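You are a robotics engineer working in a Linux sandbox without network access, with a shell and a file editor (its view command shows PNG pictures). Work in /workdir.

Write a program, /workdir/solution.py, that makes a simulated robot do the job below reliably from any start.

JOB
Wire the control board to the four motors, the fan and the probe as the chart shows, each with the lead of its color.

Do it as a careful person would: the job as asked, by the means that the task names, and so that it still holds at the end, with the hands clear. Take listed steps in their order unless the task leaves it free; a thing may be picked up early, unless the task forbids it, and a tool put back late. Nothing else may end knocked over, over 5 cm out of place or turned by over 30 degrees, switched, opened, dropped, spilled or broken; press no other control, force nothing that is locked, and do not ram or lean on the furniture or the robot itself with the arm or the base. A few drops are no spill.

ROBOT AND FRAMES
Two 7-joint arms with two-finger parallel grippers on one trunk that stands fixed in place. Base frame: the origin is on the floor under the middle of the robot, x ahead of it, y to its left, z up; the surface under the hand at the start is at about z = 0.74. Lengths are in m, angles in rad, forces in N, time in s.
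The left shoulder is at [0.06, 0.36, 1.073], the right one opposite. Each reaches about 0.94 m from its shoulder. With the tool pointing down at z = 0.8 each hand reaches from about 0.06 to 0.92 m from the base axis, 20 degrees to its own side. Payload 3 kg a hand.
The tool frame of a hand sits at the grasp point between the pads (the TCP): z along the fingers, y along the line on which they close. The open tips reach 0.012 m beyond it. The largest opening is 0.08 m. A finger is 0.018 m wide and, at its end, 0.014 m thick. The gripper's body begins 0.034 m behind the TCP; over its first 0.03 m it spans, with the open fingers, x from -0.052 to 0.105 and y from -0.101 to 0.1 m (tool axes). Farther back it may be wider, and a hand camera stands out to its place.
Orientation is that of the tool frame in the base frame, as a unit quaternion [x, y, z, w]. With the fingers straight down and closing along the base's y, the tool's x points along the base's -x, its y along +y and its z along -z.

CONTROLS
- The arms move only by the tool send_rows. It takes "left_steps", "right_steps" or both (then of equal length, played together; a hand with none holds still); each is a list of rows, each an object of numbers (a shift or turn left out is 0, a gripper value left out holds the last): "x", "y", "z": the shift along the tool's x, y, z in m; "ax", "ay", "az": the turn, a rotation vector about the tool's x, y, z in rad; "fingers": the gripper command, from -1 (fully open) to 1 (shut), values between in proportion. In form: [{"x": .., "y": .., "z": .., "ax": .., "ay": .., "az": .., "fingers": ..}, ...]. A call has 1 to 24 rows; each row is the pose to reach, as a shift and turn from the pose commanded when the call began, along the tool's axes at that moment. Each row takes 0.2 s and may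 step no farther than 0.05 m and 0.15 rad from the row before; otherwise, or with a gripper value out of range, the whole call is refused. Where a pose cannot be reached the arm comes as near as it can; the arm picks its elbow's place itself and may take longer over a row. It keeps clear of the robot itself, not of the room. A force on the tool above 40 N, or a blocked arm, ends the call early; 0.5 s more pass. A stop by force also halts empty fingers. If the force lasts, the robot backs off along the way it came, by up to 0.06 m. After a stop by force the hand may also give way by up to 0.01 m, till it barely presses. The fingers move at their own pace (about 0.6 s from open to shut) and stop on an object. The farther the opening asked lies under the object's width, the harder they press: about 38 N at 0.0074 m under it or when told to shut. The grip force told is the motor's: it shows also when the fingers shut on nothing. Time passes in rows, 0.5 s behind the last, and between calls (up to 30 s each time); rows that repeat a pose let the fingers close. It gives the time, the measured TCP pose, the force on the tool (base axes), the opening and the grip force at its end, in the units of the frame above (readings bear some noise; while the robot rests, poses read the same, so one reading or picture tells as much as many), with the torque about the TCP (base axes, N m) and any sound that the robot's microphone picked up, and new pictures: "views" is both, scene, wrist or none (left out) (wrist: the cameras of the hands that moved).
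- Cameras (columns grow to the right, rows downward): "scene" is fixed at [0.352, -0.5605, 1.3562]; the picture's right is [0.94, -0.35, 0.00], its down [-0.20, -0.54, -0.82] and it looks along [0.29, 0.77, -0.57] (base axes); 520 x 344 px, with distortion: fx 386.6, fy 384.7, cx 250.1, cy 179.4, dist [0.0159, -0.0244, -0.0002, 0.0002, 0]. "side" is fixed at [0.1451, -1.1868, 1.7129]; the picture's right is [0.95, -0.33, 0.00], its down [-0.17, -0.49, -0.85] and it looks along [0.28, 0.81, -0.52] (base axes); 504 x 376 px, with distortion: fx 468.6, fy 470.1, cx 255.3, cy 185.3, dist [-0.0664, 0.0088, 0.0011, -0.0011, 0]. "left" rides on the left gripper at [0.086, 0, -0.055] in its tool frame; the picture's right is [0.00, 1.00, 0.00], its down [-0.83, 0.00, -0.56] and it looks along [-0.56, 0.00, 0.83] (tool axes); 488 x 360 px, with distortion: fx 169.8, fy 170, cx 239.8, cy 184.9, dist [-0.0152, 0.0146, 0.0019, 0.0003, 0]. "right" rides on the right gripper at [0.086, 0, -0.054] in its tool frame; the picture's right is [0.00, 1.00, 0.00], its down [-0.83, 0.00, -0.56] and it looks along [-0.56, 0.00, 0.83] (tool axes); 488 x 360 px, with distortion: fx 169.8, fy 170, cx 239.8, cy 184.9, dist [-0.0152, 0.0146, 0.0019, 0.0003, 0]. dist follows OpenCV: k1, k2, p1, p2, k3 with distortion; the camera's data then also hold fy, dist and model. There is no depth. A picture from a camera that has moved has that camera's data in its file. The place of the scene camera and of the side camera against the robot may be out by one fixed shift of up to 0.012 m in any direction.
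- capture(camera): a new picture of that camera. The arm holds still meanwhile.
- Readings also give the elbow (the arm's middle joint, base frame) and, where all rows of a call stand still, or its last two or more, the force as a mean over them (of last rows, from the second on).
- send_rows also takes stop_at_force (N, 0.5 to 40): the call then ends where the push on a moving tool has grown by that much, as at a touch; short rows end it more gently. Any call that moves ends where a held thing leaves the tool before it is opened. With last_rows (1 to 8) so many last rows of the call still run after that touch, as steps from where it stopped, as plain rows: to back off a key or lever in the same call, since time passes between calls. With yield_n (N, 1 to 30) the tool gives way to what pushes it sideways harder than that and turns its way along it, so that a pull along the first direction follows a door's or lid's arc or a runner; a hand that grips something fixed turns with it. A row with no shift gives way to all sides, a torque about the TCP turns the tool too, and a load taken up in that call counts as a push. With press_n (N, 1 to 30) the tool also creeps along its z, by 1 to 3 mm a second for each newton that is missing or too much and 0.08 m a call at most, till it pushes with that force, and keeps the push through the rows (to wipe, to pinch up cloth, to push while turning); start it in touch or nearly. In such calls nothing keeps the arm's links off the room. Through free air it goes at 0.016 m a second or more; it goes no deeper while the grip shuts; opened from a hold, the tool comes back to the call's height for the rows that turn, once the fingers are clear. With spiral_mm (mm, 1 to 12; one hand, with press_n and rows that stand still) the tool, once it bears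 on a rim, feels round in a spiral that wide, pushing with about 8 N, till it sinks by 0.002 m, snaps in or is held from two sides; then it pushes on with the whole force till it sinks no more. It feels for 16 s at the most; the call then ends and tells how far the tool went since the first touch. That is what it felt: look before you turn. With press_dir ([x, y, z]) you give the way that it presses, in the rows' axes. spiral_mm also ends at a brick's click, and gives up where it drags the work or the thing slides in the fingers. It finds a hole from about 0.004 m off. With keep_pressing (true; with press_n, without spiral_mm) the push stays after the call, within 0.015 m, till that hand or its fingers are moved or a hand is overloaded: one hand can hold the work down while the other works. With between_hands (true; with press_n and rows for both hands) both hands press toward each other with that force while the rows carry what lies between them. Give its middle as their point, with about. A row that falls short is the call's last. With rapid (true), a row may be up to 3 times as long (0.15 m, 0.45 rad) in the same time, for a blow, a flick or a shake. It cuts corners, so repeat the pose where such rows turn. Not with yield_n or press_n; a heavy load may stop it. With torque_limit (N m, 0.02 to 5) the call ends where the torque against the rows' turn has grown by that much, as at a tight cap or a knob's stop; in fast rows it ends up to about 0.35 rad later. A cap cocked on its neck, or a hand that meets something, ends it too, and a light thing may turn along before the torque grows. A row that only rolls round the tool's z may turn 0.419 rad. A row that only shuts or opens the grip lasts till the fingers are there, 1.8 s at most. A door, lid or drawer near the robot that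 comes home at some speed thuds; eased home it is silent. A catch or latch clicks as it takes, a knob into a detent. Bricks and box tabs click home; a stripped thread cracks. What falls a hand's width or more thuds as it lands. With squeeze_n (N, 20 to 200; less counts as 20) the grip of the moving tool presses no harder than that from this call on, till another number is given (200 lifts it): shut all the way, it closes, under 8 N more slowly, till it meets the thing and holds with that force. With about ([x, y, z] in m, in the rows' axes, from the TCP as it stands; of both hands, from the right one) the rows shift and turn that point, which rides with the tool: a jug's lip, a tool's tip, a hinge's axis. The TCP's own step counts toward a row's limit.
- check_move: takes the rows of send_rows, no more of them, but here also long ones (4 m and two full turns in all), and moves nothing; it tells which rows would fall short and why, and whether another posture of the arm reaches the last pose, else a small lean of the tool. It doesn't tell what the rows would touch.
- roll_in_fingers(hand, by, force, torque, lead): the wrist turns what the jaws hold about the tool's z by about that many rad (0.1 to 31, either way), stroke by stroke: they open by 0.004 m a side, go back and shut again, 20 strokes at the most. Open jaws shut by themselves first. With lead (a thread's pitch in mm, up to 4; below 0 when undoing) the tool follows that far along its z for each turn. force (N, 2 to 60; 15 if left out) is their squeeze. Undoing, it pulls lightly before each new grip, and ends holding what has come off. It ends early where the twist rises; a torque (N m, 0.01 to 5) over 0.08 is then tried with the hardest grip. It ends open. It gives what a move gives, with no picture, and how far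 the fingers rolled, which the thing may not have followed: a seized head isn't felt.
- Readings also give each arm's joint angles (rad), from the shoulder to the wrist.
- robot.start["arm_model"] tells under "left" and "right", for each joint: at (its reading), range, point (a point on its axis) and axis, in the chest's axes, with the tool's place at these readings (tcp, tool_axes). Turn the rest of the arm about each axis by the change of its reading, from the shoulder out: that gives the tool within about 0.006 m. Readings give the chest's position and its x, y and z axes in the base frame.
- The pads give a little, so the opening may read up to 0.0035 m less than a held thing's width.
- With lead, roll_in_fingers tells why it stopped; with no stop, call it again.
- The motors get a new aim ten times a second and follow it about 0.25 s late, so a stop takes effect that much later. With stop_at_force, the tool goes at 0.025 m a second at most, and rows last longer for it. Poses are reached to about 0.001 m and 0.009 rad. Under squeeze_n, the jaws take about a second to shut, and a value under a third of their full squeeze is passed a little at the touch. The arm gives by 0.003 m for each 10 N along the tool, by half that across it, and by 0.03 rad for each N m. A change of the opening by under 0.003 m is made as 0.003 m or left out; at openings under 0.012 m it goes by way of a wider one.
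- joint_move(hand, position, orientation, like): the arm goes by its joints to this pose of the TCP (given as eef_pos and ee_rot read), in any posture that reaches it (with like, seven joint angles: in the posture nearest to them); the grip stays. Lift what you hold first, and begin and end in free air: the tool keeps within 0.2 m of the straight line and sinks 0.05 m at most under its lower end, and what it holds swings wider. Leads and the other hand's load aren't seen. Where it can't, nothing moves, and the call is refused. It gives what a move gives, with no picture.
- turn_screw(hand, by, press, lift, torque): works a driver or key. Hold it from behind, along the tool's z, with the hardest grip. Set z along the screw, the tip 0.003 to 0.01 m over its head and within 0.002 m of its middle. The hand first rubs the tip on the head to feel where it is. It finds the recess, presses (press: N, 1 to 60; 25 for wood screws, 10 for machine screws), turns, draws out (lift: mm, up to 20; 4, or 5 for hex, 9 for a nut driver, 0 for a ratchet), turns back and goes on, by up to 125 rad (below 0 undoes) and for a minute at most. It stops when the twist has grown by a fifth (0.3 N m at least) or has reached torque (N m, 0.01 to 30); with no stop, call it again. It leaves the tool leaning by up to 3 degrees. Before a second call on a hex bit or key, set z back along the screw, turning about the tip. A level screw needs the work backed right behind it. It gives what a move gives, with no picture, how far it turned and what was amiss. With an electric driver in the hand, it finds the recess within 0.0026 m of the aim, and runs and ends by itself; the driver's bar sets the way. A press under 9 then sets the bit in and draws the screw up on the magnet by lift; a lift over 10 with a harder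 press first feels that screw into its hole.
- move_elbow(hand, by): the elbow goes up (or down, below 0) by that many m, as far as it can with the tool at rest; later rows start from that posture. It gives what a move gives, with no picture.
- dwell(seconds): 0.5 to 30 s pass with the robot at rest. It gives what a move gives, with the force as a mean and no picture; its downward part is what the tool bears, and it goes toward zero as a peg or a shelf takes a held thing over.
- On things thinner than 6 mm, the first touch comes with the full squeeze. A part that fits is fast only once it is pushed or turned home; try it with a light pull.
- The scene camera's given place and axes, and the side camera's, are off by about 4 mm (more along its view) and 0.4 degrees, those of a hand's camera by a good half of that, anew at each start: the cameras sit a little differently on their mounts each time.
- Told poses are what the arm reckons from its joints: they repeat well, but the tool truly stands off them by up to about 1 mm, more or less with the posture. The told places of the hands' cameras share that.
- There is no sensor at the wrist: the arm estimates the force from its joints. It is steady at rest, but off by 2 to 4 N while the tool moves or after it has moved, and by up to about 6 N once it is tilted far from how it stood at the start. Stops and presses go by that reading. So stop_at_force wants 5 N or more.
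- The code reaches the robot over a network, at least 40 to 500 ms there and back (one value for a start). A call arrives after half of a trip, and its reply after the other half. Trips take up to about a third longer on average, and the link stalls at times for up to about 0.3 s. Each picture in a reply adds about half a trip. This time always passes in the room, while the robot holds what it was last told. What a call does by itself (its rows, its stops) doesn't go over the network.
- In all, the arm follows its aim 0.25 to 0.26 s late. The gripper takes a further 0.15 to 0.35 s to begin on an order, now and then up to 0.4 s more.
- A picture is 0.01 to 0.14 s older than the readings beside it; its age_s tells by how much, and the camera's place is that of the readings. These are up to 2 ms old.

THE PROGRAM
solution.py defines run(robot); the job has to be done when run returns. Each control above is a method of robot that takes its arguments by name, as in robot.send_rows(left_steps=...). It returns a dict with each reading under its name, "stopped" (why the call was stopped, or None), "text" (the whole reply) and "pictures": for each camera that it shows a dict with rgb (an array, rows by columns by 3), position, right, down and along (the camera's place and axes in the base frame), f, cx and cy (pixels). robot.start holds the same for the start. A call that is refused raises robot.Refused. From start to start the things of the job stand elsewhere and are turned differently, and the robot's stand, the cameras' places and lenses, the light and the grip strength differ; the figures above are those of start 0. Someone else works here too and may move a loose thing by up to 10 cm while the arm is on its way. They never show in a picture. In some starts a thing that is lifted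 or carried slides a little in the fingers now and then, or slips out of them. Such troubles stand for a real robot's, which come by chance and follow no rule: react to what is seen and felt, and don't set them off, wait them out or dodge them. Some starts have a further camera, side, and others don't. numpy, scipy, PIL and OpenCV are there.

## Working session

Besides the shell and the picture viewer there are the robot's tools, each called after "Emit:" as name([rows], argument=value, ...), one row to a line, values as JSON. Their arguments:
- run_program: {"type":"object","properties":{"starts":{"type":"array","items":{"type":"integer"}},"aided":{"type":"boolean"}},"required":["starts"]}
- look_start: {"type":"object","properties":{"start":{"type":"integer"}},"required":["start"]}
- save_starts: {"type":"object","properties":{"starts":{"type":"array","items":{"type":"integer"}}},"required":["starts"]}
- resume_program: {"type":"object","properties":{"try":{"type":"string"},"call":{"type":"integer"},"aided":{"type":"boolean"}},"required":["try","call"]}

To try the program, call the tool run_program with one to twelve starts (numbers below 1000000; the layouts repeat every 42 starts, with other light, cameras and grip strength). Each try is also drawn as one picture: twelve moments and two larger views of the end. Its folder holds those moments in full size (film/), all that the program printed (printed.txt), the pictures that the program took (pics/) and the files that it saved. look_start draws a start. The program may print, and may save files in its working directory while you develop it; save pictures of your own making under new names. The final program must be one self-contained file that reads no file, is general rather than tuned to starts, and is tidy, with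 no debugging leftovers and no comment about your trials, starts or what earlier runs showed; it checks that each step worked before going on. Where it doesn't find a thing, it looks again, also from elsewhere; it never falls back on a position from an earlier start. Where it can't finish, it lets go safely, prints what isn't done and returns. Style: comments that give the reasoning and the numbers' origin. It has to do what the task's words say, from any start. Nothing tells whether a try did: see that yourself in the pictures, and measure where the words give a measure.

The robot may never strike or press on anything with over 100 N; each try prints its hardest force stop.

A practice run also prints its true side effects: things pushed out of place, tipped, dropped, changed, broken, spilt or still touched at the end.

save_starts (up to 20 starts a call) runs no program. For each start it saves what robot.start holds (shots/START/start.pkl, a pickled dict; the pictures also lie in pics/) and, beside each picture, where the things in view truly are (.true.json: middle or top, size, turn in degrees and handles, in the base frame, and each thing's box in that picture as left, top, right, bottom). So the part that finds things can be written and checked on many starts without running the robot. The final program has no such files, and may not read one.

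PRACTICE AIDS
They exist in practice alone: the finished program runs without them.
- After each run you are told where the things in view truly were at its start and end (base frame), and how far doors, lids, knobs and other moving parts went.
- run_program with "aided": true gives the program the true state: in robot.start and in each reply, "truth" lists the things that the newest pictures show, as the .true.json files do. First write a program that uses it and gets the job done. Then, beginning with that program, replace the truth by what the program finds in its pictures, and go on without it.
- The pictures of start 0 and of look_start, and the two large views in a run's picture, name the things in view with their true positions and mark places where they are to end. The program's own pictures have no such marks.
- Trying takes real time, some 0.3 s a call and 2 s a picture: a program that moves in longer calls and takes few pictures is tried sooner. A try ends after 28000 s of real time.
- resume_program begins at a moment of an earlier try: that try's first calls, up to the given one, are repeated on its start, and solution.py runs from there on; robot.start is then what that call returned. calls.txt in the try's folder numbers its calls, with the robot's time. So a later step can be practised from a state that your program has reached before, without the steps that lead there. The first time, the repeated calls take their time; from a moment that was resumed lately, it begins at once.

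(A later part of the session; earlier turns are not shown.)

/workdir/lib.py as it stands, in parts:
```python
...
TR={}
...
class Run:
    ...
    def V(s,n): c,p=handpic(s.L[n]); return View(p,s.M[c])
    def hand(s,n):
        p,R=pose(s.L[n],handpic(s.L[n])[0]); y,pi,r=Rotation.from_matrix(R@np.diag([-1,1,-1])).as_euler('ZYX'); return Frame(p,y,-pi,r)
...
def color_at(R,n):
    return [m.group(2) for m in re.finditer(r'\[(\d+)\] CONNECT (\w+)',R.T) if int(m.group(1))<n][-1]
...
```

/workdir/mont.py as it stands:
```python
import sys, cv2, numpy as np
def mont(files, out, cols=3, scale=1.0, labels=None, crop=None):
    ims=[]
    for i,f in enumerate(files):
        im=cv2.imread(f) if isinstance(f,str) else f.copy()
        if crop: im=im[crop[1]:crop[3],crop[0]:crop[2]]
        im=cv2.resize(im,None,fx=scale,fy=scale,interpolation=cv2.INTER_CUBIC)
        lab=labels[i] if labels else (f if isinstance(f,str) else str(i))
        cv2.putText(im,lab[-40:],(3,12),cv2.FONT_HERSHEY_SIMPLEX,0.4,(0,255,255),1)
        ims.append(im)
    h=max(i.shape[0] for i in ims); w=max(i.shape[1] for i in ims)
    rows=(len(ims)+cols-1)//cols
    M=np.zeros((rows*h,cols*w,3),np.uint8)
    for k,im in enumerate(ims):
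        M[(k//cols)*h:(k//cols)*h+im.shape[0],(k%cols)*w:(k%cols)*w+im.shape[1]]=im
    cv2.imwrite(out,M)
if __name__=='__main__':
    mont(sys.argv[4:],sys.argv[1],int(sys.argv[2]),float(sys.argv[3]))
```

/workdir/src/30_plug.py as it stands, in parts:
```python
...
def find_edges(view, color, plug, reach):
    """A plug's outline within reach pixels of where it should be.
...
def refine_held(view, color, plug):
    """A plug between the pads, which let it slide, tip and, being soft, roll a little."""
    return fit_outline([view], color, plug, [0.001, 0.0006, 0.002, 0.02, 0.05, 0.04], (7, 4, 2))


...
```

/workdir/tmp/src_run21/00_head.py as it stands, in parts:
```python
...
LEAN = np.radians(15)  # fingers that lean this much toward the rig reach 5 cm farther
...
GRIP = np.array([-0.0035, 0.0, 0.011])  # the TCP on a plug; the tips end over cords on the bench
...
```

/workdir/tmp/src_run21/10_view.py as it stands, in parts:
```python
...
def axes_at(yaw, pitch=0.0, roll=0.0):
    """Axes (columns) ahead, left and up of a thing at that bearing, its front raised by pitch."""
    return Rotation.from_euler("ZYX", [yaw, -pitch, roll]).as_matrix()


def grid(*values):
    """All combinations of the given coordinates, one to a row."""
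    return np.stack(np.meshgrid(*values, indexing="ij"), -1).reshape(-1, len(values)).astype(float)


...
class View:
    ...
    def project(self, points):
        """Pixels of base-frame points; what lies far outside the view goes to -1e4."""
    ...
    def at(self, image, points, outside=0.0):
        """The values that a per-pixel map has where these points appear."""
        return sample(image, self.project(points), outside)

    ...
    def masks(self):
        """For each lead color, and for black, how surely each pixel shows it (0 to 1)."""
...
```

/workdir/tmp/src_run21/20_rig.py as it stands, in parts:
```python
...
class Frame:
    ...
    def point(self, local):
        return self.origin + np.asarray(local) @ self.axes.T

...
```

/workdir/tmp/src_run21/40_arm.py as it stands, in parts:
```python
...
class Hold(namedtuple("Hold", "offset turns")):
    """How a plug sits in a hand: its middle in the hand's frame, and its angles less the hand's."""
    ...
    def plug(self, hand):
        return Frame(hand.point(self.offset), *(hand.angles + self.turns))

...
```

```bash
cd /workdir && sed -n 1,420p src/50_job.py
```

```text
# -------------------------------------------------------------------------------------- the job
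Sighting = namedtuple("Sighting", "color plug score")
Grip = namedtuple("Grip", "cost pose gap on_body")


def grip_pose(plug, turn=0.0, roll=0.0):
    """The hand's pose for gripping a plug. Past 22 degrees of lean the camera meets the bench."""
    lean = np.clip(LEAN + np.sign(np.cos(turn)) * plug.pitch, np.radians(5), np.radians(22))
    # The hand rolls about the plug, and rises so that its lower finger stays off the bench.
    rise = (GRIP[2] + 0.008 * abs(roll)) * axes_at(plug.yaw + turn, 0.0, roll)[:, 2]
    return Frame(plug.origin + GRIP[0] * plug.ahead + rise, plug.yaw + turn, lean, roll)


def turns_about(*angles):
    """No turn, and these angles either way."""
    return [0.0] + [side * angle for angle in angles for side in (-1, 1)]


def hand_points(gap):
    """Points on the fingers and under the hand's body and camera, in the hand's frame."""
    fingers = [grid([-0.009, 0, 0.009], side * (gap / 2 + np.linspace(0, thick, 3)), [z])
               for side in (-1, 1) for thick, z in ((0.014, -0.012), (0.014, 0.002), (0.026, 0.02))]
    return np.vstack([grid([-0.03, 0, 0.035], np.linspace(-0.1, 0.1, 21), [0.034]),
                      grid([-0.105, -0.07], np.linspace(-0.025, 0.025, 5), [0.034]), *fingers])


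class Job:
    def __init__(self, robot):
        self.arms = Arm(robot, "left", 1), Arm(robot, "right", -1)
        self.busy = self.arms[0]
        self.rig = None
        self.probe = None  # its y
        self.wanted = {}  # a socket's y -> the color of its lead
        self.names = {}  # by socket
        self.seated = set()
        self.tries = Counter()  # by socket
        self.doubts = Counter()  # by socket: how often in a row its plug could not be made sure of
        self.failed = defaultdict(list)  # by socket: the grips since the last one that was clean
        self.loose = []  # the loose plugs, as last seen
        self.on_top = Counter()  # by pair of colors: the signs that the first lies on the second
        self.overview = None

    # ---- sharing the bench between the arms
    def take(self, arm):
        """Clear the bench for one arm."""
        for other in self.arms:
            if other is not arm and distance(other.aim, other.rest) > 0.02:
                other.travel(other.rest)
        self.busy = arm
        return arm

    def arm_for(self, *poses):
        """The arm that reaches all the poses, or None; the busy one, unless it has to stretch."""
        spare = {arm: min(arm.spare_reach(pose) for pose in poses) for arm in self.arms}
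        return max((arm for arm in self.arms if all(map(arm.reaches, poses))), default=None,
                   key=lambda arm: (min(spare[arm], 0.025), arm is self.busy))

    def nearest_arm(self, pose):
        return max(self.arms, key=lambda arm: arm.spare_reach(pose))

    def pose(self, x, y, height, lean=LEAN):
        """A hand's pose that faces the rig, in the rig's x and y, that high over the bench."""
        return Frame(self.rig.point([x, y, height - SOCKET_HEIGHT]), self.rig.yaw, lean)

    def look(self, pose):
        return self.take(self.arm_for(pose) or self.nearest_arm(pose)).look(pose)

    # ---- what is to be wired
    def find_rig(self):
        for arm in self.arms:
            arm.look(arm.rest)
            arm.tuck_elbow()
        for x, y, z in ((0.62, 0.16, 0.97), (0.55, 0.3, 1.0), (0.55, -0.1, 1.0), (0.5, 0.1, 1.08)):
            self.overview = self.look(Frame([x, y, z], 0.0, np.radians(25)))
            self.rig = find_board(self.overview)
            if self.rig:
                return
        raise Snag("the board was not found")

    def face_view(self, group, back=0.02, aside=0.0):
        """A close picture of a group of sockets."""
        return self.look(self.pose(-back, np.mean(group) + aside, 0.085))

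    def read_sockets(self):
        """Measure the rig closely; gives name -> y for the board's ports and for the devices."""
        for back, aside in ((0.02, 0.0), (0.03, 0.015), (0.015, -0.015), (0.045, 0.0)):
            views = {}
            for group in GROUPS:
                views.update(dict.fromkeys(group, self.face_view(group, back, aside)))
            # The middle sockets come first: there a wrong turn of the rig matters least.
            for ys, reach in ((PORTS[2:4], 0.012), (PORTS, 0.008), (PORTS + DEVICES, 0.006)):
                found = [(views[y], y, *find_socket(views[y], self.rig, y, reach)) for y in ys]
                found = [sighting[:3] for sighting in found if sighting[3] > 0.4]
                if found:
                    self.rig, misses = fit_rig(self.rig, found)
            trace("rig", self.rig.origin * 1000, self.rig.yaw, misses.max())
            labels = [read_labels(self.rig, {y: views[y] for y in ys}) for ys in (PORTS, DEVICES)]
            if len(found) > 8 and all(labels):
                return labels
        raise Snag("the sockets and their labels could not be made out")

    def read_chart(self):
        for x, y, height in ((0.0, -0.02, 0.25), (-0.03, -0.02, 0.26), (0.02, 0.0, 0.24), (0.0, -0.05, 0.26)):
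            view = self.look(self.pose(x, y, height, np.radians(42)))
            view.table_rgb = self.overview.table_rgb
            rows = read_chart(view)
            if rows:
                return rows
        raise Snag("the chart could not be read")

    def sockets(self, color):
        return sorted(y for y, wanted in self.wanted.items() if wanted == color)

    def open_sockets(self, color):
        return [y for y in self.sockets(color) if y not in self.seated]

    def plug_at(self, y, depth=NOSE_LENGTH, rise=0.0):
        """A plug whose tip is that deep in a socket."""
        return Frame(self.rig.point([depth - TIP, y, rise]), self.rig.yaw)

    # ---- which plug is next
    def find(self, view, color, least):
        """The loose plugs of a color that a view shows."""
        seated = [self.plug_at(y) for y in self.sockets(color) if y in self.seated]
        return [Sighting(color, plug, score) for score, plug in find_plugs(view, self.rig, color, seated)
                if score > least]

    def scan(self, x, y, height=0.19, lean=LEAN):
        """Look down on the bench from there, and bring the list of loose plugs up to date."""
        view = self.overview = self.look(self.pose(x, y, height, lean))
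        self.busy.tuck_elbow()
        loose, untouched = [], []
        for color in filter(self.open_sockets, COLORS):
            found = self.find(view, color, 0.4)
            if len(found) > 1 and len(self.open_sockets(color)) == 2:
                untouched.append(found[0])
            # A plug that is no longer seen may only be hidden; it is kept, but with less trust.
            found += [old._replace(score=old.score * (0.45 if plain_to_see(view, self.rig, [old.plug.origin], 40)[0] else 1))
                      for old in self.loose if old.color == color
                      and all(distance(old.plug, new.plug) > 0.02 for new in found)]
            # Among plugs that are sure enough the fresh sightings stay in front.
            loose += sorted(found, key=lambda seen: -min(seen.score, SURE))[:len(self.open_sockets(color))]
        self.loose = loose
        for upper, lower in permutations(untouched, 2):
            if distance(upper.plug, lower.plug) < 0.3:
                self.on_top[upper.color, lower.color] += crossings(view, self.rig, upper.color, lower.color)
        trace("scan", [(s.color, *np.r_[self.rig.local(s.plug.origin)[:2] * 1000, np.degrees(s.plug.yaw), s.score * 100].round().astype(int).tolist()) for s in loose], {k: int(v) for k, v in self.on_top.items() if v})

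    def search(self, x, *station):
        """Scan along the bench till no plug is missing."""
        here = self.rig.local(self.busy.aim.origin)[1]
        for y in sorted((-0.3, 0.0, 0.3), key=lambda y: abs(y - here)):
            if sum(seen.score > 0.5 for seen in self.loose) < len(self.wanted) - len(self.seated):
                self.scan(x, y, *station)

    def other_end(self, seen, y):
        """The plug at the other end of a lead whose given plug is to go into socket y."""
        return next((other.plug for other in self.loose if other.color == seen.color and other is not seen),
                    self.plug_at(sum(self.sockets(seen.color)) - y))

    def hindrance(self, first, then):
        """How much wiring one lead gets in the way of another, by dragging it along or by covering
        or brushing its plugs."""
        final = cord_course(*map(self.plug_at, self.sockets(first)))
        ends = [seen.plug for seen in self.loose if seen.color == first]
        now = cord_course(*sorted(ends, key=lambda plug: plug.origin[1])) if len(ends) == 2 else final
        cost = 1.5 * (self.on_top[then, first] > self.on_top[first, then])
        for seen in self.loose:
            if seen.color == then:
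                gaps = np.linalg.norm((np.linspace(final, now, 12) - seen.plug.origin)[..., :2], axis=2).min(1)
                cost += ramp(gaps[0], 0.04, 0.012) + 0.4 * ramp(gaps.min(), 0.025, 0.012)
        return cost

    def options(self):
        """What could be plugged in next: (cost, sighting, socket)."""
        colors = {seen.color for seen in self.loose}
        hindrances = {pair: self.hindrance(*pair) for pair in permutations(colors, 2)}
        orders = {order: sum(map(hindrances.get, combinations(order, 2))) for order in permutations(colors)}
        for seen in self.loose:
            sockets = self.open_sockets(seen.color)
            for y in sockets:
                partner = self.other_end(seen, y)
                cost = min(total for order, total in orders.items() if order[0] == seen.color)
                cost += 1.5 * max(self.tries[y] - 2, 0) + 4 * ramp(seen.score, 0.5, 0.4)
                cost += distance(partner, self.plug_at(y))  # a long pull drags it
                if len(sockets) == 2:
                    # A lead is finished before the next is begun. Its left plug goes to the left
                    # socket, so the cord has no curl, and neither plug is carried over the other.
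                    side = np.sign(y - np.mean(sockets))
                    left = np.cross(UP, seen.plug.ahead + partner.ahead)
                    cost += 2 + 0.5 * (self.tries[y] == 0)
                    cost += 5 * (side * (seen.plug.origin - partner.origin) @ left < 0)
                    cost += 3 * (side * (y - self.rig.local(partner.origin)[1]) < 0.035)
                    cost += 3 * (sum(other.color == seen.color for other in self.loose) < 2)
                if self.tries[y] < MOST_TRIES:
                    yield cost, seen, y

    def choose(self):
        """The next plug and its socket, from a fresh look over it; None if there is none."""
        def best():
            return min(self.options(), key=lambda option: option[0], default=(None,))[1:]

        for _ in range(3):
            if best():
                x, y, _ = self.rig.local(best()[0].plug.origin)
                self.scan(np.clip(x - 0.04, -0.2, -0.13), y)
            self.search(-0.17)
            if not best() or best()[0].score < 0.5:
                self.search(-0.2, 0.24, 0.0)  # from higher up and to the bench's edge
                self.search(-0.05, 0.15, 0.0)  # steeply, into the foot of the rig
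            elif abs(best()[0].plug.origin[1] - self.overview.position[1]) < 0.1:
                break
        return best()

    # ---- taking a plug
    def clearance(self, pose, gap=AROUND_PLUG, cord=0.0):
        """How far the hand stays over the rig, the plugs, and so much of each seated plug's cord."""
        points = pose.point(hand_points(gap))
        x, y, z = self.rig.local(points).T
        # Front, middle, half width and top of: plank, housings, probe, motor shafts, seated plugs.
        boxes = [(PLANK_FRONT, 0.0, PLANK_HALF, -0.022), (0.0, 0.0, 0.34, 0.028), (0.008, self.probe, 0.008, 0.072)]
        boxes += [(0.012, at, 0.012, 0.048) for at in DEVICES]
        boxes += [(SLEEVE_END - BODY[0] - cord, at, BODY[1], BODY[2]) for at in self.seated]
        rises = [z[(x > front - 0.003) & (np.abs(y - at) < half + 0.003)] - top for front, at, half, top in boxes]
        for seen in self.loose:
            x, y, z = seen.plug.local(points).T
            rises.append(z[(np.abs(x) < TIP - 0.002) & (np.abs(y) < BODY[1] + 0.001)] - BODY[2])
        return np.min(np.concatenate(rises), initial=1.0)

    def inspect(self, arm, color, plug):
        """Look at a plug from three sides: (the views, its frame)."""
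        def look(ahead, left, height):
            yaw = np.clip(plug.yaw, -0.7, 0.7)
            pose = Frame(plug.origin + axes_at(yaw) @ [ahead, left, 0], yaw, LEAN).at_height(height)
            return arm.look(pose.shifted(max(0.01 - self.clearance(pose, SET_FREE), 0) * UP), AROUND_PLUG)

        for _ in range(3):  # it may have been moved meanwhile
            views = [look(0.02, 0, HOVER + 0.025)]
            old = plug
            if found := self.find(views[0], color, 0.3):  # under a cord it may show only from the sides
                plug = min(found, key=lambda seen: distance(seen.plug, old) - 0.1 * min(seen.score, SURE)).plug
            if distance(plug, old) < 0.025:
                break
        views += [look(-0.02, left, HOVER) for left in (-0.055, 0.055)]
        score, plug = match_plug(views, color, plug.origin)
        plug, met = refine_lying(views, color, plug)
        trace("lying", color, self.rig.local(plug.origin) * 1000, np.degrees(plug.numbers[3:]), score, met)
        if score < 0.3:
            raise Snag("the plug is not clearly seen")
        return views, plug

    def grips(self, views, color, plug):
        """The ways to take a plug. By the cord, or from the front, it can only be laid elsewhere."""
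        between = grid(np.arange(-0.01, 0.011, 0.004), np.arange(-0.012, 0.013, 0.002), np.arange(-0.009, 0.03, 0.002))

        def crowding(pose):
            # A cord that runs right through the fingers fills 30 or more of these points.
            return 2.5 * ramp(in_other_leads(views, color, pose.point(between)).sum(), 5, 25)

        for about in (0.0, np.pi):
            least = crowding(grip_pose(plug, about)) + 0.4 * about
            # A plug that is gripped a little askew rights itself between the pads.
            for turn, roll, shift in grid(turns_about(0.25, 0.5), turns_about(0.17, 0.3), turns_about(0.002)):
                pose = grip_pose(plug, about + turn, roll).shifted(shift * plug.axes[:, 1])
                cost = least + abs(turn) + 12 * roll ** 2 + 50 * abs(shift)
                yield Grip(cost, pose, AROUND_PLUG + 0.022 * abs(turn), True)
        for spot in follow_cord(views, color, plug):
            origin = spot.at_height(max(spot.height + 0.008, 0.0125)).origin  # the tips just clear the bench
            least = 1.2 + 8 * distance(spot, plug) + crowding(Frame(origin, spot.yaw))
            for about, turn in grid([0, np.pi], turns_about(0.4)):
                pose = Frame(origin, spot.yaw + about + turn, LEAN / 2)
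                yield Grip(least + 0.1 * about + abs(turn), pose, AROUND_CORD + 0.02 * abs(turn), False)

    def pick(self, arm, color, plug, y):
        """Take a plug, by its cord if need be: (how it is held, whether that is fit for plugging in)."""
        def cost(grip):
            # The first 4 cm of a wired cord are too stiff to give way under a finger.
            total = grip.cost + 1.5 * (self.clearance(grip.pose, grip.gap, 0.04) < 0)
            for old in self.failed[y]:
                alike = distance(old.pose, grip.pose) + 0.08 * np.abs(old.pose.angles - grip.pose.angles).max() < 0.015
                total += 2 * (old.on_body == grip.on_body) + 2 * alike
            return total

        views, plug = self.inspect(arm, color, plug)
        grips = [grip for grip in self.grips(views, color, plug)
                 if arm.reaches(grip.pose, -0.002) and self.clearance(grip.pose, grip.gap) > 0]
        if not grips:
            raise Snag("there is no room for the hand")
        grip = min(grips, key=cost)
        trace("grip", grip.on_body, grip.cost, np.degrees(grip.pose.angles - [plug.yaw, 0, 0]))
        self.failed[y].append(grip)
        self.grasp(arm, grip.pose, grip.gap)
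        hold = Hold.of(plug, arm.aim)
        if grip.on_body and PLUG_GAPS[0] < arm.gap < PLUG_GAPS[1] and abs(hold.turns[0]) < np.pi / 2:
            return hold.squared(), True
        return Hold.of(Frame(plug.origin, plug.yaw, 0.0, arm.aim.roll), arm.aim), False

    def grasp(self, arm, pose, gap):
        """Come down to a pose with the fingers that far apart, and shut them."""
        arm.travel(pose.at_height(HOVER), gap=gap)
        self.lower(arm, pose)
        if arm.pose.height > pose.height + 0.006:
            raise Snag("the fingers came down on something")
        arm.set_gap(0.0)
        trace("gap", arm.gap)
        if arm.gap < EMPTY:
            raise Snag("the fingers shut on nothing")

    def lift(self, arm):
        """Lift the plug in the fingers and take its picture; if it is held down, set it back."""
        low = arm.aim
        if not arm.move(low.at_height(CARRY_HEIGHT), step=0.01, stop_at_force=TOUCH, settle=2, views="wrist"):
            self.lower(arm, low)
            raise Snag("the plug did not come up")
        return arm.view()

    @staticmethod
    def lower(arm, pose):
        """Go down to a pose near the bench, the last 3 mm slowly enough for a soft touch."""
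        arm.move(*(pose.shifted(rise * UP) for rise in np.linspace(0.003, 0, 5)), step=0.005, stop_at_force=TOUCH)

    def carry(self, arm, *poses, heights=(CARRY_HEIGHT,)):
        """Take what is held to above the poses, at the first of the heights that is clear, and
        backing off first if the rig is in the way. False if a cord that holds stopped it."""
        def blocked(way):
            steps = (Frame.of(x) for a, b in pairwise(way) for x in np.linspace(a.numbers, b.numbers, round(distance(a, b) / 0.01), False))
            # A plug's tip stands 18 mm before the fingers.
            return sum(self.clearance(step.shifted(ahead * unit(step.yaw) - 0.008 * UP), arm.gap) < 0
                       for step in steps for ahead in (0, 0.018))

        ways = ([pose.at_height(height) for pose in (arm.aim, arm.aim.shifted(-back * self.rig.ahead), *poses)]
                for back in (0, 0.02, 0.04, 0.07, 0.11) for height in heights)
        return arm.move(*min(ways, key=blocked), step=0.01, stop_at_force=TOUCH)

    def bare_spot(self, arm, seen, partner, hold, y):
        """The hand's pose that lays the held plug where some arm can take it on to socket y."""
        view = self.overview
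        leads = np.max([view.masks[name] for name in COLORS if name != seen.color], axis=0)
        patch = grid(np.arange(-0.033, 0.03, 0.003), np.arange(-0.036, 0.037, 0.002), [0])
        weights = np.exp(-0.5 * (patch[:, 1] / 0.016) ** 2)
        held = hold.plug(arm.aim)
        far_end = self.rig.local(partner.origin)
        side = np.sign(y - np.mean(self.sockets(seen.color)))
        # Its cord would swing the plug back if it were turned far from how it lay.
        goal, pull, facing = y, 1, np.clip(seen.plug.yaw, -0.6, 0.6)
        if ON_SIDE_GAPS[0] < arm.gap < ON_SIDE_GAPS[1]:
            # A bent cord holds this plug on its side; drawn out and turned, it may let it tip over.
            goal, pull, facing = far_end[1] + side * 0.28, 12, -np.copysign(1.0, seen.plug.yaw)
        yaws = sorted(np.arange(-2.4, 2.5, 0.3), key=lambda yaw: abs(yaw - facing))
        options = []
        for spot in grid(np.arange(-0.22, -0.07, 0.02), np.arange(-0.42, 0.43, 0.01), [BODY[2] - SOCKET_HEIGHT]):
            plugs = (Frame(self.rig.point(spot), yaw) for yaw in yaws)
            plug = next((plug for plug in plugs if arm.reaches(hold.hand(plug))), None)
            if plug is None:
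                continue
            pose = hold.hand(plug)
            pose = Frame(np.r_[pose.origin[:2], plug.origin[2] + GRIP[2]], pose.yaw, min(pose.pitch, LEAN))
            points, way = plug.point(patch), (plug.origin - held.origin) * [1, 1, 0]
            # Wired cords leave their sleeves at socket height and meet the bench 0.1 m farther on.
            raised = points + np.outer(ramp(self.rig.local(points)[:, 0], -0.14, -0.04) * SOCKET_HEIGHT - 0.005, UP)
            crowd = np.where(in_sight(view, points), np.maximum(view.at(leads, points), view.at(leads, raised)), 0.06)
            onward = self.arm_for(grip_pose(plug).shifted([0.02, 0, 0]), self.pushed_home(y))
            cost = (7 * np.average(crowd, weights=weights) + 5 * (self.clearance(pose, SET_FREE) < 0)
                    + 2 * np.linalg.norm(way) + pull * np.hypot(spot[0] + 0.14, spot[1] - goal) + 0.2 * abs(plug.yaw - yaws[0])
                    + 3 * max(-way @ held.ahead, 0)  # a cord that is pushed back buckles
                    + (side * (spot - far_end)[1] < 0.04) + (np.linalg.norm(spot - far_end) > CORD_LENGTH - 0.06)
                    + 2 * (onward is None))
            options.append((cost, pose))
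        cost, pose = min(options, key=lambda option: option[0])
        trace("put", self.rig.local(pose.origin) * 1000, np.degrees(pose.yaw), cost)
        return pose

    def put_down(self, arm, pose):
        """Lay what is held down at a pose of the hand; False if a cord kept it from getting that far."""
        origin = arm.aim
        # Low over the bench the cord slides along; higher up it would fold under the plug.
        arrived = self.carry(arm, pose, heights=(0.04, 0.052, CARRY_HEIGHT))
        self.lower(arm, arm.aim.at_height(pose.height))
        arm.set_gap(SET_FREE if arrived else AROUND_PLUG)
        # A cord that was taken along may hang on a pad; it drops off where it came from.
        self.carry(arm, origin.shifted(-max(self.rig.local(origin.origin)[0] + 0.06, 0) * self.rig.ahead))
        arm.move(arm.aim.at_height(HOVER))
        arm.set_gap(WIDE_OPEN)
        return arrived

    # ---- plugging in
    def pushed_home(self, y):
        """The pose that a hand is sent to for socket y; the arm gives by 8 mm under the push."""
        return grip_pose(self.plug_at(y, NOSE_LENGTH + 0.008))

    def push(self, arm, entry, forces=PUSHES):
        """Push the held plug home; the hand is at entry when the tip is at the socket's mouth.

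        A light push comes first, and the firm ones follow only if the tip has found the opening.
        """
        snapped = False
        for force in forces:
            more = force - float(np.clip(-arm.force @ self.rig.ahead - 3, 0, 8))  # some push stays after a stop
            arrived = arm.move(entry.shifted(0.02 * self.rig.ahead), step=0.0015, stop_at_force=more)
            snapped |= arm.heard("snap")
            if arrived:
                arm.move(arm.pose)  # ends the push, as a stop does
            depth = (arm.pose.origin - entry.origin) @ self.rig.ahead
            trace("push", force, snapped, (arm.pose.origin - entry.origin) * 1000)
            if depth < 0.001 or snapped and depth > NOSE_LENGTH:
                break
        return snapped

    def feel_in(self, arm):
        """Feel round for the opening with a plug that has missed it, and push it home."""
        way = self.rig.ahead @ arm.aim.axes @ arm.TOOL
        arm.move(arm.aim, settle=3, press_n=28, spiral_mm=4, press_dir=way.tolist())
        arm.aim = arm.pose  # the search has moved the commanded pose
        trace("push", 28, arm.heard("snap"), arm.force)
        return arm.heard("snap")

    def line_up(self, arm, color, hold, y):
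        """The hand's pose that has the held plug's tip at the mouth of socket y.
```

```bash
cd /workdir && sed -n 421,900p src/50_job.py; cat build.py ed.py
```

```text
        The plug is held a little low, so that one picture shows it and the socket over it.
        """
        arm.reach(hold.hand(self.plug_at(y, -0.02, -0.0065)), step=0.012, settle=2, views="wrist")
        view = arm.view()
        held, met = refine_held(view, color, hold.plug(arm.pose))
        socket, match = find_socket(view, self.rig, y, 0.004)
        trace("held", (held.origin - hold.plug(arm.pose).origin) * 1000, np.degrees(held.angles), met, "socket", (self.rig.local(socket) - [0, y, 0]) * 1000, match)
        if met < 0.45 or np.any(np.abs(held.local(arm.pose.origin) - GRIP - [-0.002, 0, 0]) > [0.007, 0.003, 0.006]):
            raise Snag("the plug has slid in the fingers")
        if match < 0.3 + 80 * np.linalg.norm(self.rig.local(socket) - [0, y, 0]):
            socket = self.rig.point([0, y, 0])  # a poor match counts only where the socket should be
        # The pads keep the plug's yaw better than a picture tells it.
        hold = Hold.of(Frame(held.origin, arm.pose.yaw, held.pitch, np.clip(held.roll, -0.14, 0.14)), arm.pose)
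        for pitch in np.radians([0, 2, -2, 4, -4, 6, -6]):
            entry = hold.hand(Frame(socket - axes_at(self.rig.yaw, pitch) @ [TIP, 0, 0], self.rig.yaw, pitch))
            if 8 < np.degrees(entry.pitch) < 27 and arm.spare_reach(entry.shifted(0.016 * self.rig.ahead)) > 0:
                return entry.shifted(arm.aim.origin - arm.pose.origin)
        raise Snag("the plug is tipped in the fingers")

    def insert(self, arm, color, hold, y):
        if not self.carry(arm, *(hold.hand(self.plug_at(y, depth)) for depth in (-0.06, -0.02))):
            raise Snag("the plug did not get to its socket")
        for again in (False, True):
            entry = self.line_up(arm, color, hold, y)
            arm.reach(entry.shifted(-0.012 * self.rig.ahead), entry.shifted(-0.004 * self.rig.ahead), step=0.006)
            if self.feel_in(arm) if again else self.push(arm, entry):
                self.seated.add(y)
                return
            arm.reach(entry.shifted(-0.01 * self.rig.ahead), step=0.004)
        raise Snag("the plug does not go in")

    def connect(self, seen, y):
        """Bring a plug into socket y or, failing that, to a better place for the next try."""
        grip = grip_pose(seen.plug, -np.clip(seen.plug.yaw, -0.25, 0.25))
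        arm = self.take(self.arm_for(grip, self.pushed_home(y)) or self.arm_for(grip) or self.nearest_arm(grip))
        trace("CONNECT", seen.color, y, arm.name)
        partner = self.other_end(seen, y)
        self.loose = [other for other in self.loose if other is not seen]
        hold, fit = self.pick(arm, seen.color, seen.plug, y)
        direct = fit and arm.reaches(self.pushed_home(y))
        caught = direct and cord_in_fingers(self.lift(arm), seen.color, arm.pose)
        clean = not caught and (fit or arm.gap < PLUG_GAPS[0])
        try:
            if caught:
                raise Snag("another cord is caught between the fingers")
            if direct:
                self.insert(arm, seen.color, hold, y)
        finally:
            if y not in self.seated and arm.gap > EMPTY:
                clean &= self.put_down(arm, self.bare_spot(arm, seen, partner, hold, y))
            if clean:
                del self.failed[y]

    def let_go(self, arm):
        """Open the fingers as far as there is room, and draw them out upward."""
        if arm.gap < SET_FREE + 0.002:
            arm.set_gap(SET_FREE if self.clearance(arm.aim, SET_FREE) > 0 else max(AROUND_PLUG, arm.gap))
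        arm.move(arm.aim.at_height(max(HOVER, arm.aim.height)), step=0.015)

    # ---- checking
    def depth_seen(self, views, y):
        """How deep the plug's tip is in socket y, to about 0.5 mm; None if it does not show well."""
        fits = (refine_seated(views, self.wanted[y], self.plug_at(y, depth)) for depth in (NOSE_LENGTH, 0.004))
        plug, met = max(fits, key=lambda fit: fit[1])
        trace("CHECK", y, self.wanted[y], self.plug_at(y).local(plug.origin) * 1000, met)
        # The light rim and label of an empty socket make up to 0.4 of a white plug's outline.
        return self.rig.local(plug.origin)[0] + TIP if met > 0.45 else None

    def press_home(self, y, depth):
        """Take a plug that is about that deep in its socket, if it is there, and push it again."""
        pose = grip_pose(self.plug_at(y, depth))
        arm = self.take(self.arm_for(self.pushed_home(y)) or self.nearest_arm(pose))
        trace("PRESS", y, depth)
        try:
            self.grasp(arm, pose, AROUND_PLUG)
        finally:
            if arm.gap < EMPTY:
                self.seated.remove(y)
        self.push(arm, grip_pose(self.plug_at(y, 0.0)), PUSHES[-1:])
        self.let_go(arm)

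    def check(self):
        """Look at the seated plugs from three sides, and feel for any that is in doubt."""
        for group in filter(self.seated.intersection, GROUPS):
            views = [self.face_view(group, aside=aside) for aside in (0.03, 0.0, -0.03)]
            for y in sorted(self.seated.intersection(group)):
                depth = self.depth_seen(views, y) or NOSE_LENGTH / 2
                if depth < NOSE_LENGTH - 0.001:
                    self.doubts[y] += 1
                    if self.doubts[y] > 3:
                        continue
                    self.press_home(y, max(depth, 0.0))
                del self.doubts[y]

    # ---- the whole job
    def read_task(self):
        self.find_rig()
        rows = self.read_chart()
        ports, devices = self.read_sockets()
        self.probe = devices["PROBE"]
        for arm in self.arms:
            arm.rig = self.rig
        for port, color, device in rows:
            self.wanted[ports[port]] = self.wanted[devices[device]] = color
            self.names.update({ports[port]: f"board port {port}", devices[device]: f"device {device}"})

    def step(self):
        """Do what comes next; False once there is nothing more to do."""
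        if not self.wanted:
            self.read_task()
        choice = len(self.seated) < len(self.wanted) and self.choose()
        if choice:
            self.tries[choice[1]] += 1
            self.connect(*choice)
            self.let_go(self.busy)
        count = len(self.seated)
        if not choice or any(arm.heard_pop for arm in self.arms):
            for arm in self.arms:
                arm.heard_pop = False
            self.check()
        return bool(choice) or len(self.seated) < count

    def run(self):
        try:
            for _ in range(MOST_STEPS):
                try:
                    if not self.step():
                        break
                except Snag as snag:
                    print(f"Trying again: {snag}.")
                    with suppress(Snag):
                        self.let_go(self.busy)
        finally:
            with suppress(Snag):
                self.let_go(self.busy)
                self.take(None)
        trace("RESULT", len(self.seated), sum(self.tries.values()), max(arm.reply["time"] for arm in self.arms))
        if not self.wanted:
            print("Not done: nothing is wired, as the chart or the sockets could not be read.")
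        for y, color in self.wanted.items():
            if y not in self.seated or y in self.doubts:
                print(f"Not done: the {color} lead is not home in {self.names[y]}.")


def run(robot):
    Job(robot).run()
import sys,glob,re
s=''.join(open(f).read() for f in sorted(glob.glob('/workdir/src/*.py')))
if 'final' in sys.argv: s=re.sub(r'^ *trace(_move)?\(.*\n','',s,flags=re.M)
else: s+=open('/workdir/devlog.py').read()
if 'resume' in sys.argv:   # build.py resume RUN_START CALL : inject the job state of that moment
    r,st=sys.argv[2].split('_'); N=int(sys.argv[3]); T=open(f'/workdir/runs/{int(r):03d}_start{st}/trace.txt').read()
    m=re.search(r'rig \[(.*?)\] (\S+)',T); seated=[]
    for q in re.finditer(r'\[(\d+)\] (CONNECT \w+ (\S+)|push \d+ True)',T):
        if q.group(3): y=float(q.group(3))
        elif int(q.group(1))<=N: seated.append(y)
    s+=f'''
def _rt(self):
    for arm in self.arms:
        arm.look(arm.rest); arm.look(arm.rest.shifted([0, 0, -0.03]))
    self.rig = Frame({[float(x)/1000 for x in m.group(1).split()]}, {m.group(2)}); self.probe = -0.315
    for arm in self.arms: arm.rig = self.rig
    for c, p, d in zip(['red','yellow','green','blue','orange','white'], PORTS, DEVICES):
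        self.wanted[p] = self.wanted[d] = c; self.names[p] = p; self.names[d] = d
    self.seated = {{min(self.wanted, key=lambda k: abs(k - y)) for y in {seated}}}
Job.read_task = _rt
'''
if 'hack' in sys.argv: s+=open('/workdir/hack.py').read()
compile(s,'solution.py','exec'); open('/workdir/solution.py','w').write(s); print(len(s.split('\n')),'lines')
def sub(f,*pairs):
    f=[g for g in __import__('glob').glob('/workdir/src/*.py') if f in g][0]
    s=open(f).read()
    for a,b in pairs:
        assert s.count(a)==1,(f,a,s.count(a))
        s=s.replace(a,b)
    open(f,'w').write(s)
```

```bash
cd /workdir && cat lib.py sh.py t_word.py t_held.py devlog.py; grep -n "held" runs/021_start265/trace.txt runs/018_start39/trace.txt | head -30
```

```text
import glob
from util import load,readlog,handpic,save,pickle,json
from mont import mont
for _f in sorted(glob.glob('/workdir/src/*.py')): exec(compile(open(_f).read(),_f,'exec'))
np.set_printoptions(precision=2,suppress=True,linewidth=170)
def pose(o,c): return np.array(o[c+'_eef_pos']),Rotation.from_quat(o[c+'_ee_rot']).as_matrix()
TR={}
def trace(*a):
    TR[a[0]]=a[1:]
    if a[0]!='patches' and TR.get('on',1): print('   ',*a)
import itertools,time
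def draw(im,v,fr,col=(0,255,255),Z=1,o=(0,0),half=None):
    half=BODY if half is None else half
    V=grid([-1,1],[-1,1],[-1,1])*half
    uv=(v.project(fr.point(np.r_[V,[[0,0,0.007],[TIP,0,0.004]]]))-o+.5)*Z-.5
    P=lambda i:tuple(np.round(uv[i]).astype(int).tolist())
    for i in range(8):
        for j in range(i):
            if bin(i^j).count('1')==1: cv2.line(im,P(i),P(j),col,1)
    cv2.line(im,P(8),P(9),col,1)
def zoom(v,fr,Z=3,r=40,txt=''):
    o=np.round(v.project(fr.origin)).astype(int)-r
    im=cv2.getRectSubPix(np.ascontiguousarray(v.pixels[:,:,::-1]),(2*r,2*r),(float(o[0]+r-.5),float(o[1]+r-.5)))
    im=cv2.resize(im,None,fx=Z,fy=Z,interpolation=cv2.INTER_CUBIC); draw(im,v,fr,Z=Z,o=o)
    return im[::-1,::-1].copy()
def true_plugs(T):
    out=[]
    for t in T:
        if 'plug' in t['name'] and 'white' not in t['name']:
            y=np.radians(t['yaw']+90); out.append((t['name'].split()[0],Frame(t['centre']-0.0045*unit(y),y)))
        if t['name']=='white lead':
            e=np.array(sorted(sorted(t['corners'])[2:],key=lambda c:c[1])); d=e[1]-e[0]; y=np.arctan2(-d[0],d[1])
            out+=[('white',Frame(q+0.0198*unit(y),y)) for q in e]
    return out
import re,functools
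class Run:
    def __init__(s,name):
        r,st=name.split('_'); s.d=f'runs/{int(r):03d}_start{st}'; s.L=L=readlog(s.d); s.T=open(s.d+'/trace.txt').read(); s.M={}
        for c in ['left','right']:
            m=[]
            for n,o in L.items():
                if len(m)<7 and c in o['pictures'] and o[c+'_finger_gap']>0.078:
                    k=measure_mount(o['pictures'][c],*pose(o,c),o[c+'_finger_gap'])
                    if k is not None: m.append(k)
            s.M[c]=np.median(m,0)
        m=re.search(r'rig \[(.*?)\] (\S+)',s.T); s.rig=Frame(np.array(m.group(1).split(),float)/1000,float(m.group(2)))
    def V(s,n): c,p=handpic(s.L[n]); return View(p,s.M[c])
    def hand(s,n):
        p,R=pose(s.L[n],handpic(s.L[n])[0]); y,pi,r=Rotation.from_matrix(R@np.diag([-1,1,-1])).as_euler('ZYX'); return Frame(p,y,-pi,r)
    def lying(s):
        for m in re.finditer(r'\[(\d+)\] lying (\w+) \[(.*?)\] \[(.*?)\]',s.T):
            yield int(m.group(1)),m.group(2),Frame(s.rig.point(np.array(m.group(3).split(),float)/1000),*np.radians(np.array(m.group(4).split(),float)))
    def held(s):
        for m in re.finditer(r'\[(\d+)\] (CONNECT (\w+) (\S+)|held)',s.T):
            if m.group(3): c=m.group(3); y=min(PORTS+DEVICES,key=lambda k:abs(k-float(m.group(4))))
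            else: yield int(m.group(1)),c,y
def color_at(R,n):
    return [m.group(2) for m in re.finditer(r'\[(\d+)\] CONNECT (\w+)',R.T) if int(m.group(1))<n][-1]
def runs(*rs): return [f"{r}_{d.split('start')[1]}" for r in rs for d in sorted(glob.glob(f'runs/{int(r):03d}_start*')) if 'rig [' in open(d+'/trace.txt').read()]
def lifts(R):
    for n,o in R.L.items():
        if n and handpic(o) and 0.0125<o[handpic(o)[0]+'_finger_gap']<0.0165 and R.hand(n).origin[2]>0.79: yield n,color_at(R,n)
from multiprocessing import Pool
def pmap(f,xs):
    with Pool() as p: return sum(p.map(f,xs),[])
import sys,glob,cv2
from util import *
from mont import mont
# sh.py cols scale [crop=l,t,r,b] run_start:a-b,c ...   -> tmp/m.png
cols,sc=int(sys.argv[1]),float(sys.argv[2]); ims=[];lab=[];crop=None
for a in sys.argv[3:]:
    if a.startswith('crop='): crop=eval(a[5:]); continue
    r,ns=a.split(':'); r,s=r.split('_'); L=readlog(f'runs/{int(r):03d}_start{s}')
    for q in ns.split(','):
        lo,hi=(max(L)-int(q[1:]),max(L)) if q[0]=='e' else (int(q.split('-')[0]),int(q.split('-')[-1]))
        for n in range(lo,hi+1):
            if n in L and handpic(L[n]): c,p=handpic(L[n]); ims.append(p['rgb'][::-1,::-1,::-1].copy()); lab.append(f'{r}_{s} {n} {c[0]}')
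mont(ims,'tmp/m.png',cols,sc,labels=lab,crop=crop); print(len(ims))
from lib import *
import lib,sys
TR['on']=0
C=pickle.load(open('tmp/patches.pkl','rb')); Lb=pickle.load(open('tmp/labels.pkl','rb'))
def ev(name,S,k,words,blur=0):
    res=[]; t=time.time()
    for r,n,c in S:
        p=[ndimage.gaussian_filter(x,blur) if blur else x for x in c[k]]
        lib.read_words(p,words); ch,b,l=TR['read']; res.append((l if list(ch)==list(range(6)) else -l,b,r))
    res.sort(); print(name,blur,'wrong',sum(x[0]<0 for x in res),'low',[(round(float(x[0]),2),x[2]) for x in res[:4]],'median',round(res[len(res)//2][0],2),'minbest',round(min(x[1] for x in res),2),round((time.time()-t)/len(S),2))
for b in (0,2):
    ev('port',C,0,NAMES,b); ev('goes',C,1,CHART_NAMES,b); ev('plab',Lb,0,NAMES,b); ev('dlab',Lb,1,NAMES,b)
from lib import *
import sys
TR['on']=0
def one(name):
    R=Run(name); out=[]
    print(name,[n for n,c in lifts(R) if cord_in_fingers(R.V(n),c,R.hand(n))],end='; ')
    for n,c,y in R.held():
        if c not in('white','green'): continue
        v=R.V(n); h=R.hand(n); p=Hold(-axes_at(0,LEAN).T@GRIP,0,-LEAN).plug(h)
        g=lambda P:np.median(v.at(v.balanced,P),axis=0)
        q,met=refine_held(v,c,p)
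        out.append((c,round(met,2),name,n,g(h.point(grid([-0.0098],[-.012,.012],[-.005,0]))),g(p.point(grid([-.014],[-.006,.006],[-.002,.002]))),g(p.point(grid([-.008],[-.004,.004],[.007]))),g(p.point(grid([.008],[-.004,.004],[.007]))),g(p.point(grid([-.014],[-.008,.008],[-.012])))))
    return out
rows=sorted(pmap(one,runs(10)),key=lambda r:r[:2]); print()
for c in ('green','white'):
    r=[x for x in rows if x[0]==c]; print([float(x[1]) for x in r])
    for x in r[:5]+r[-1:]: print(*x)


# ---- development wrapper (not part of the final program)
import pickle as _pk
np.set_printoptions(precision=1, suppress=True, linewidth=200)
def trace(*a):
    if a[0] != 'patches': print(*[round(float(x), 4 if abs(x) < 0.1 else 2) if isinstance(x, (float, np.floating)) else x for x in a])
def trace_move(arm, goal):
    e = [l[:230] for l in arm.reply['text'].split('\n') if l and not l.startswith(('left_', 'right_', 'chest', 'time', 'left joints', 'right joints', 'stops so far'))]
    miss = (arm.pose.origin - goal.origin) * 1000
    if e or np.linalg.norm(miss) > 3: print('    ', arm.name, miss, arm.reply[arm.name + '_force'], arm.gap, e)
class _Log:
    def __init__(s, r):
        s._r = r; s.start = r.start; s.Refused = r.Refused; s.n = 0; s.f = open('log.pkl', 'wb'); s._put('start', {}, r.start)
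    def _put(s, name, kw, o):
        d = dict(o); d['pictures'] = {c: dict(p, rgb=cv2.imencode('.png', p['rgb'])[1]) for c, p in o.get('pictures', {}).items()}
        _pk.dump((s.n, name, kw, d), s.f); s.f.flush()
    def __getattr__(s, name):
        def call(**kw):
            o = getattr(s._r, name)(**kw); s.n += 1; s._put(name, kw, o); return o
        return call
_run = run
def run(robot):
    import builtins, traceback
    lg = _Log(robot); out = open('trace.txt', 'w')
    globals()['print'] = lambda *a: builtins.print(f'[{lg.n}]', *a, file=out, flush=True)
    try:
        _run(lg)
    except Exception:
        builtins.print(traceback.format_exc(), file=out, flush=True)
runs/021_start265/trace.txt:21:[33] held [-1.4  0.   2.1] [0.2 3.3 0.5] 0.53 socket [-0.   0.2  0.4] 0.83
runs/021_start265/trace.txt:24:[37] held [-0.8 -0.1  0.8] [ 0.3 -0.9  0.6] 0.5 socket [-0.   0.2  0.2] 0.8
runs/021_start265/trace.txt:25:[39]      left [14.  -0.5  0.4] [-0.1, 1.0, 1.5] 0.0151 ['the left tool went since the first touch: [0.0068, -0.0001, 0.0008]', 'heard: snap', 'stopped in row 4 (left hand): it sank and bears again, or is held from two sides; the commanded pose is now the measured one']
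runs/021_start265/trace.txt:32:[52] held [-0.7 -0.2  0.4] [ 0.6 -0.7  0. ] 0.5 socket [-0.  -0.2 -0.8] 0.92
runs/021_start265/trace.txt:45:[69] held [ 0.8 -0.2  0.1] [ 0.   2.1 -0.2] 0.94 socket [0.  0.2 0.2] 0.86
runs/021_start265/trace.txt:55:[84] held [-0.1 -0.3  0.7] [ 0.9  1.2 -0. ] 0.91 socket [0.  0.2 0.4] 0.79
runs/021_start265/trace.txt:63:[99] held [-0.3  0.   0.7] [ 0.1  0.8 -0.9] 0.81 socket [-0.  -0.  -0.6] 0.88
runs/021_start265/trace.txt:75:[116] held [-0.8 -0.2  0.7] [ 0.2  0.2 -0.1] 1.0 socket [-0.  -0.   0.4] 0.86
runs/021_start265/trace.txt:107:[176] held [-0.2 -0.1  0.9] [-0.   1.7 -0.3] 0.97 socket [ 0.   0.2 -0.2] 0.9
runs/021_start265/trace.txt:120:[193] held [-0.2 -0.2 -0.1] [ 0.2  3.  -0.1] 1.0 socket [0.  0.2 0.2] 0.78
runs/021_start265/trace.txt:130:[209] held [-2.3 -0.1  2. ] [0.2 5.4 0.1] 0.97 socket [0.  0.4 0.6] 0.74
runs/021_start265/trace.txt:142:[225] held [-0.5 -0.1  1.1] [0.5 0.5 0.4] 1.0 socket [-0.   0.2  0. ] 0.85
runs/021_start265/trace.txt:160:[258] held [-0.3 -0.1  0.2] [0.3 4.9 0.1] 1.0 socket [0.  0.2 0.6] 0.67
runs/021_start265/trace.txt:172:[275] held [-1.2  0.   1.3] [-0.   2.1 -0.4] 1.0 socket [ 0.  -0.4 -0.6] 0.87
runs/018_start39/trace.txt:15:[21] held [-1.1 -0.   0.3] [-0.4 -0.5] 0.56 socket [ 0.  -0.2 -0.2] 0.71
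runs/018_start39/trace.txt:27:[37] held [-0.6  0.2  0.2] [-0.3 -0.4] 0.5 socket [-0.   0.2 -1.2] 0.78
runs/018_start39/trace.txt:39:[53] held [-0.9  0.  -0. ] [-0.3  0.8] 1.0 socket [0. 0. 0.] 0.68
runs/018_start39/trace.txt:52:[70] held [1.5 0.1 0.9] [ 0.6 -1.4] 0.75 socket [-0.   1.  -0.4] 0.88
runs/018_start39/trace.txt:64:[87] held [-2.5  0.2  2.3] [-0.1  3.3] 1.0 socket [-0.  -0.4 -0.6] 0.75
runs/018_start39/trace.txt:67:[91] held [-2.7  0.2  2.3] [-0.3  1.8] 1.0 socket [-0.  -0.4 -0.4] 0.75
runs/018_start39/trace.txt:68:[93]      left [11.4  0.8  0.9] [-0.1, 1.0, -0.7] 0.0152 ['the left tool went since the first touch: [0.0071, -0.0002, 0.0009]', 'heard: snap', 'stopped in row 4 (left hand): it sank and bears again, or is held from two sides; the commanded pose is now the measured one']
runs/018_start39/trace.txt:75:[105] held [-1.7  0.   1.4] [0.1 1.2] 0.97 socket [ 0.  -0.6 -0.8] 0.92
runs/018_start39/trace.txt:95:[137] held [-0.6 -0.1  1.3] [0.  2.3] 0.84 socket [-0.  -0.4 -0.6] 0.64
runs/018_start39/trace.txt:110:[166] held [ 0.3 -0.3  0.7] [-0.9  1.9] 0.94 socket [-0.  -0.6 -1. ] 0.86
runs/018_start39/trace.txt:123:[184] held [-1.4  0.   0.7] [0.1 3.4] 1.0 socket [ 0.  -0.2  0. ] 0.54
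runs/018_start39/trace.txt:135:[200] held [-1.7 -0.1  1.3] [-0.1  0.2] 1.0 socket [-0.  -0.6 -0.8] 0.88
runs/018_start39/trace.txt:147:[217] held [-0.9  0.1  1.1] [-0.  -0.8] 0.97 socket [-0.  -0.4  0. ] 0.46
runs/018_start39/trace.txt:173:[263] held [-1.3 -0.   1. ] [-0.3  0.1] 0.97 socket [ 0.   0.8 -0.4] 0.9
```

```bash
cd /workdir && cat > t_blue.py <<'E'
from lib import *
TR['on']=0
ims=[]
for name,n in (('21_265',33),('21_265',37),('21_265',52),('18_39',21),('18_39',37),('18_39',70)):
    R=Run(name); v=R.V(n); h=R.hand(n); c=color_at(R,n)
    p=Hold(-axes_at(0,LEAN).T@GRIP,np.array([0,-LEAN,0])).plug(h)
    q,met=refine_held(v,c,p)
    local,px,nr,seen=find_edges(v,c,q,2)
    r=45;Z=5
    o=np.round(v.project(q.origin)).astype(int)-r
    def cut(I): return cv2.resize(np.ascontiguousarray(I[o[1]:o[1]+2*r,o[0]:o[0]+2*r]),None,fx=Z,fy=Z,interpolation=cv2.INTER_CUBIC)
    a=cut(v.pixels[:,:,::-1]); b=cut(np.dstack([(v.masks[c]*255).astype(np.uint8)]*3))
    for u,s in zip(px,seen):
        for im in (a,b): cv2.circle(im,tuple(((u-o+.5)*Z).astype(int).tolist()),2,(0,255,0) if s else (0,0,255),-1)
    ims+=[a[::-1,::-1].copy(),b[::-1,::-1].copy()]
    hsv=cv2.cvtColor(v.balanced,cv2.COLOR_RGB2HSV)
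    print(name,n,c,met,v.table_rgb,'top',np.median(v.at(hsv,q.point(grid([-.008,0,.008],[-.004,.004],[.007]))),0),'back',np.median(v.at(hsv,q.point(grid([-.014],[-.006,.006],[-.002,.002]))),0))
mont(ims,'tmp/m.png',4,0.8)
E
python t_blue.py
```

```text
21_265 33 blue 0.53125 [ 95. 104. 110.] top [217.77   0.41   0.67] back [213.85   0.82   1.3 ]
21_265 37 blue 0.5 [ 98. 108. 115.] top [219.65   0.4    0.67] back [213.42   0.8    1.28]
21_265 52 blue 0.5 [ 91.  99. 103.] top [219.63   0.45   0.71] back [214.22   0.8    1.08]
18_39 21 blue 0.4838709677419355 [ 91. 103. 111.] top [221.29   0.41   0.84] back [214.46   0.82   1.22]
18_39 37 blue 0.5625 [ 81.  93. 100.] top [219.06   0.46   0.79] back [214.14   0.77   1.18]
18_39 70 white 0.75 [ 83.  95. 103.] top [32.16  0.28  0.92] back [31.12  0.18  0.99]
```

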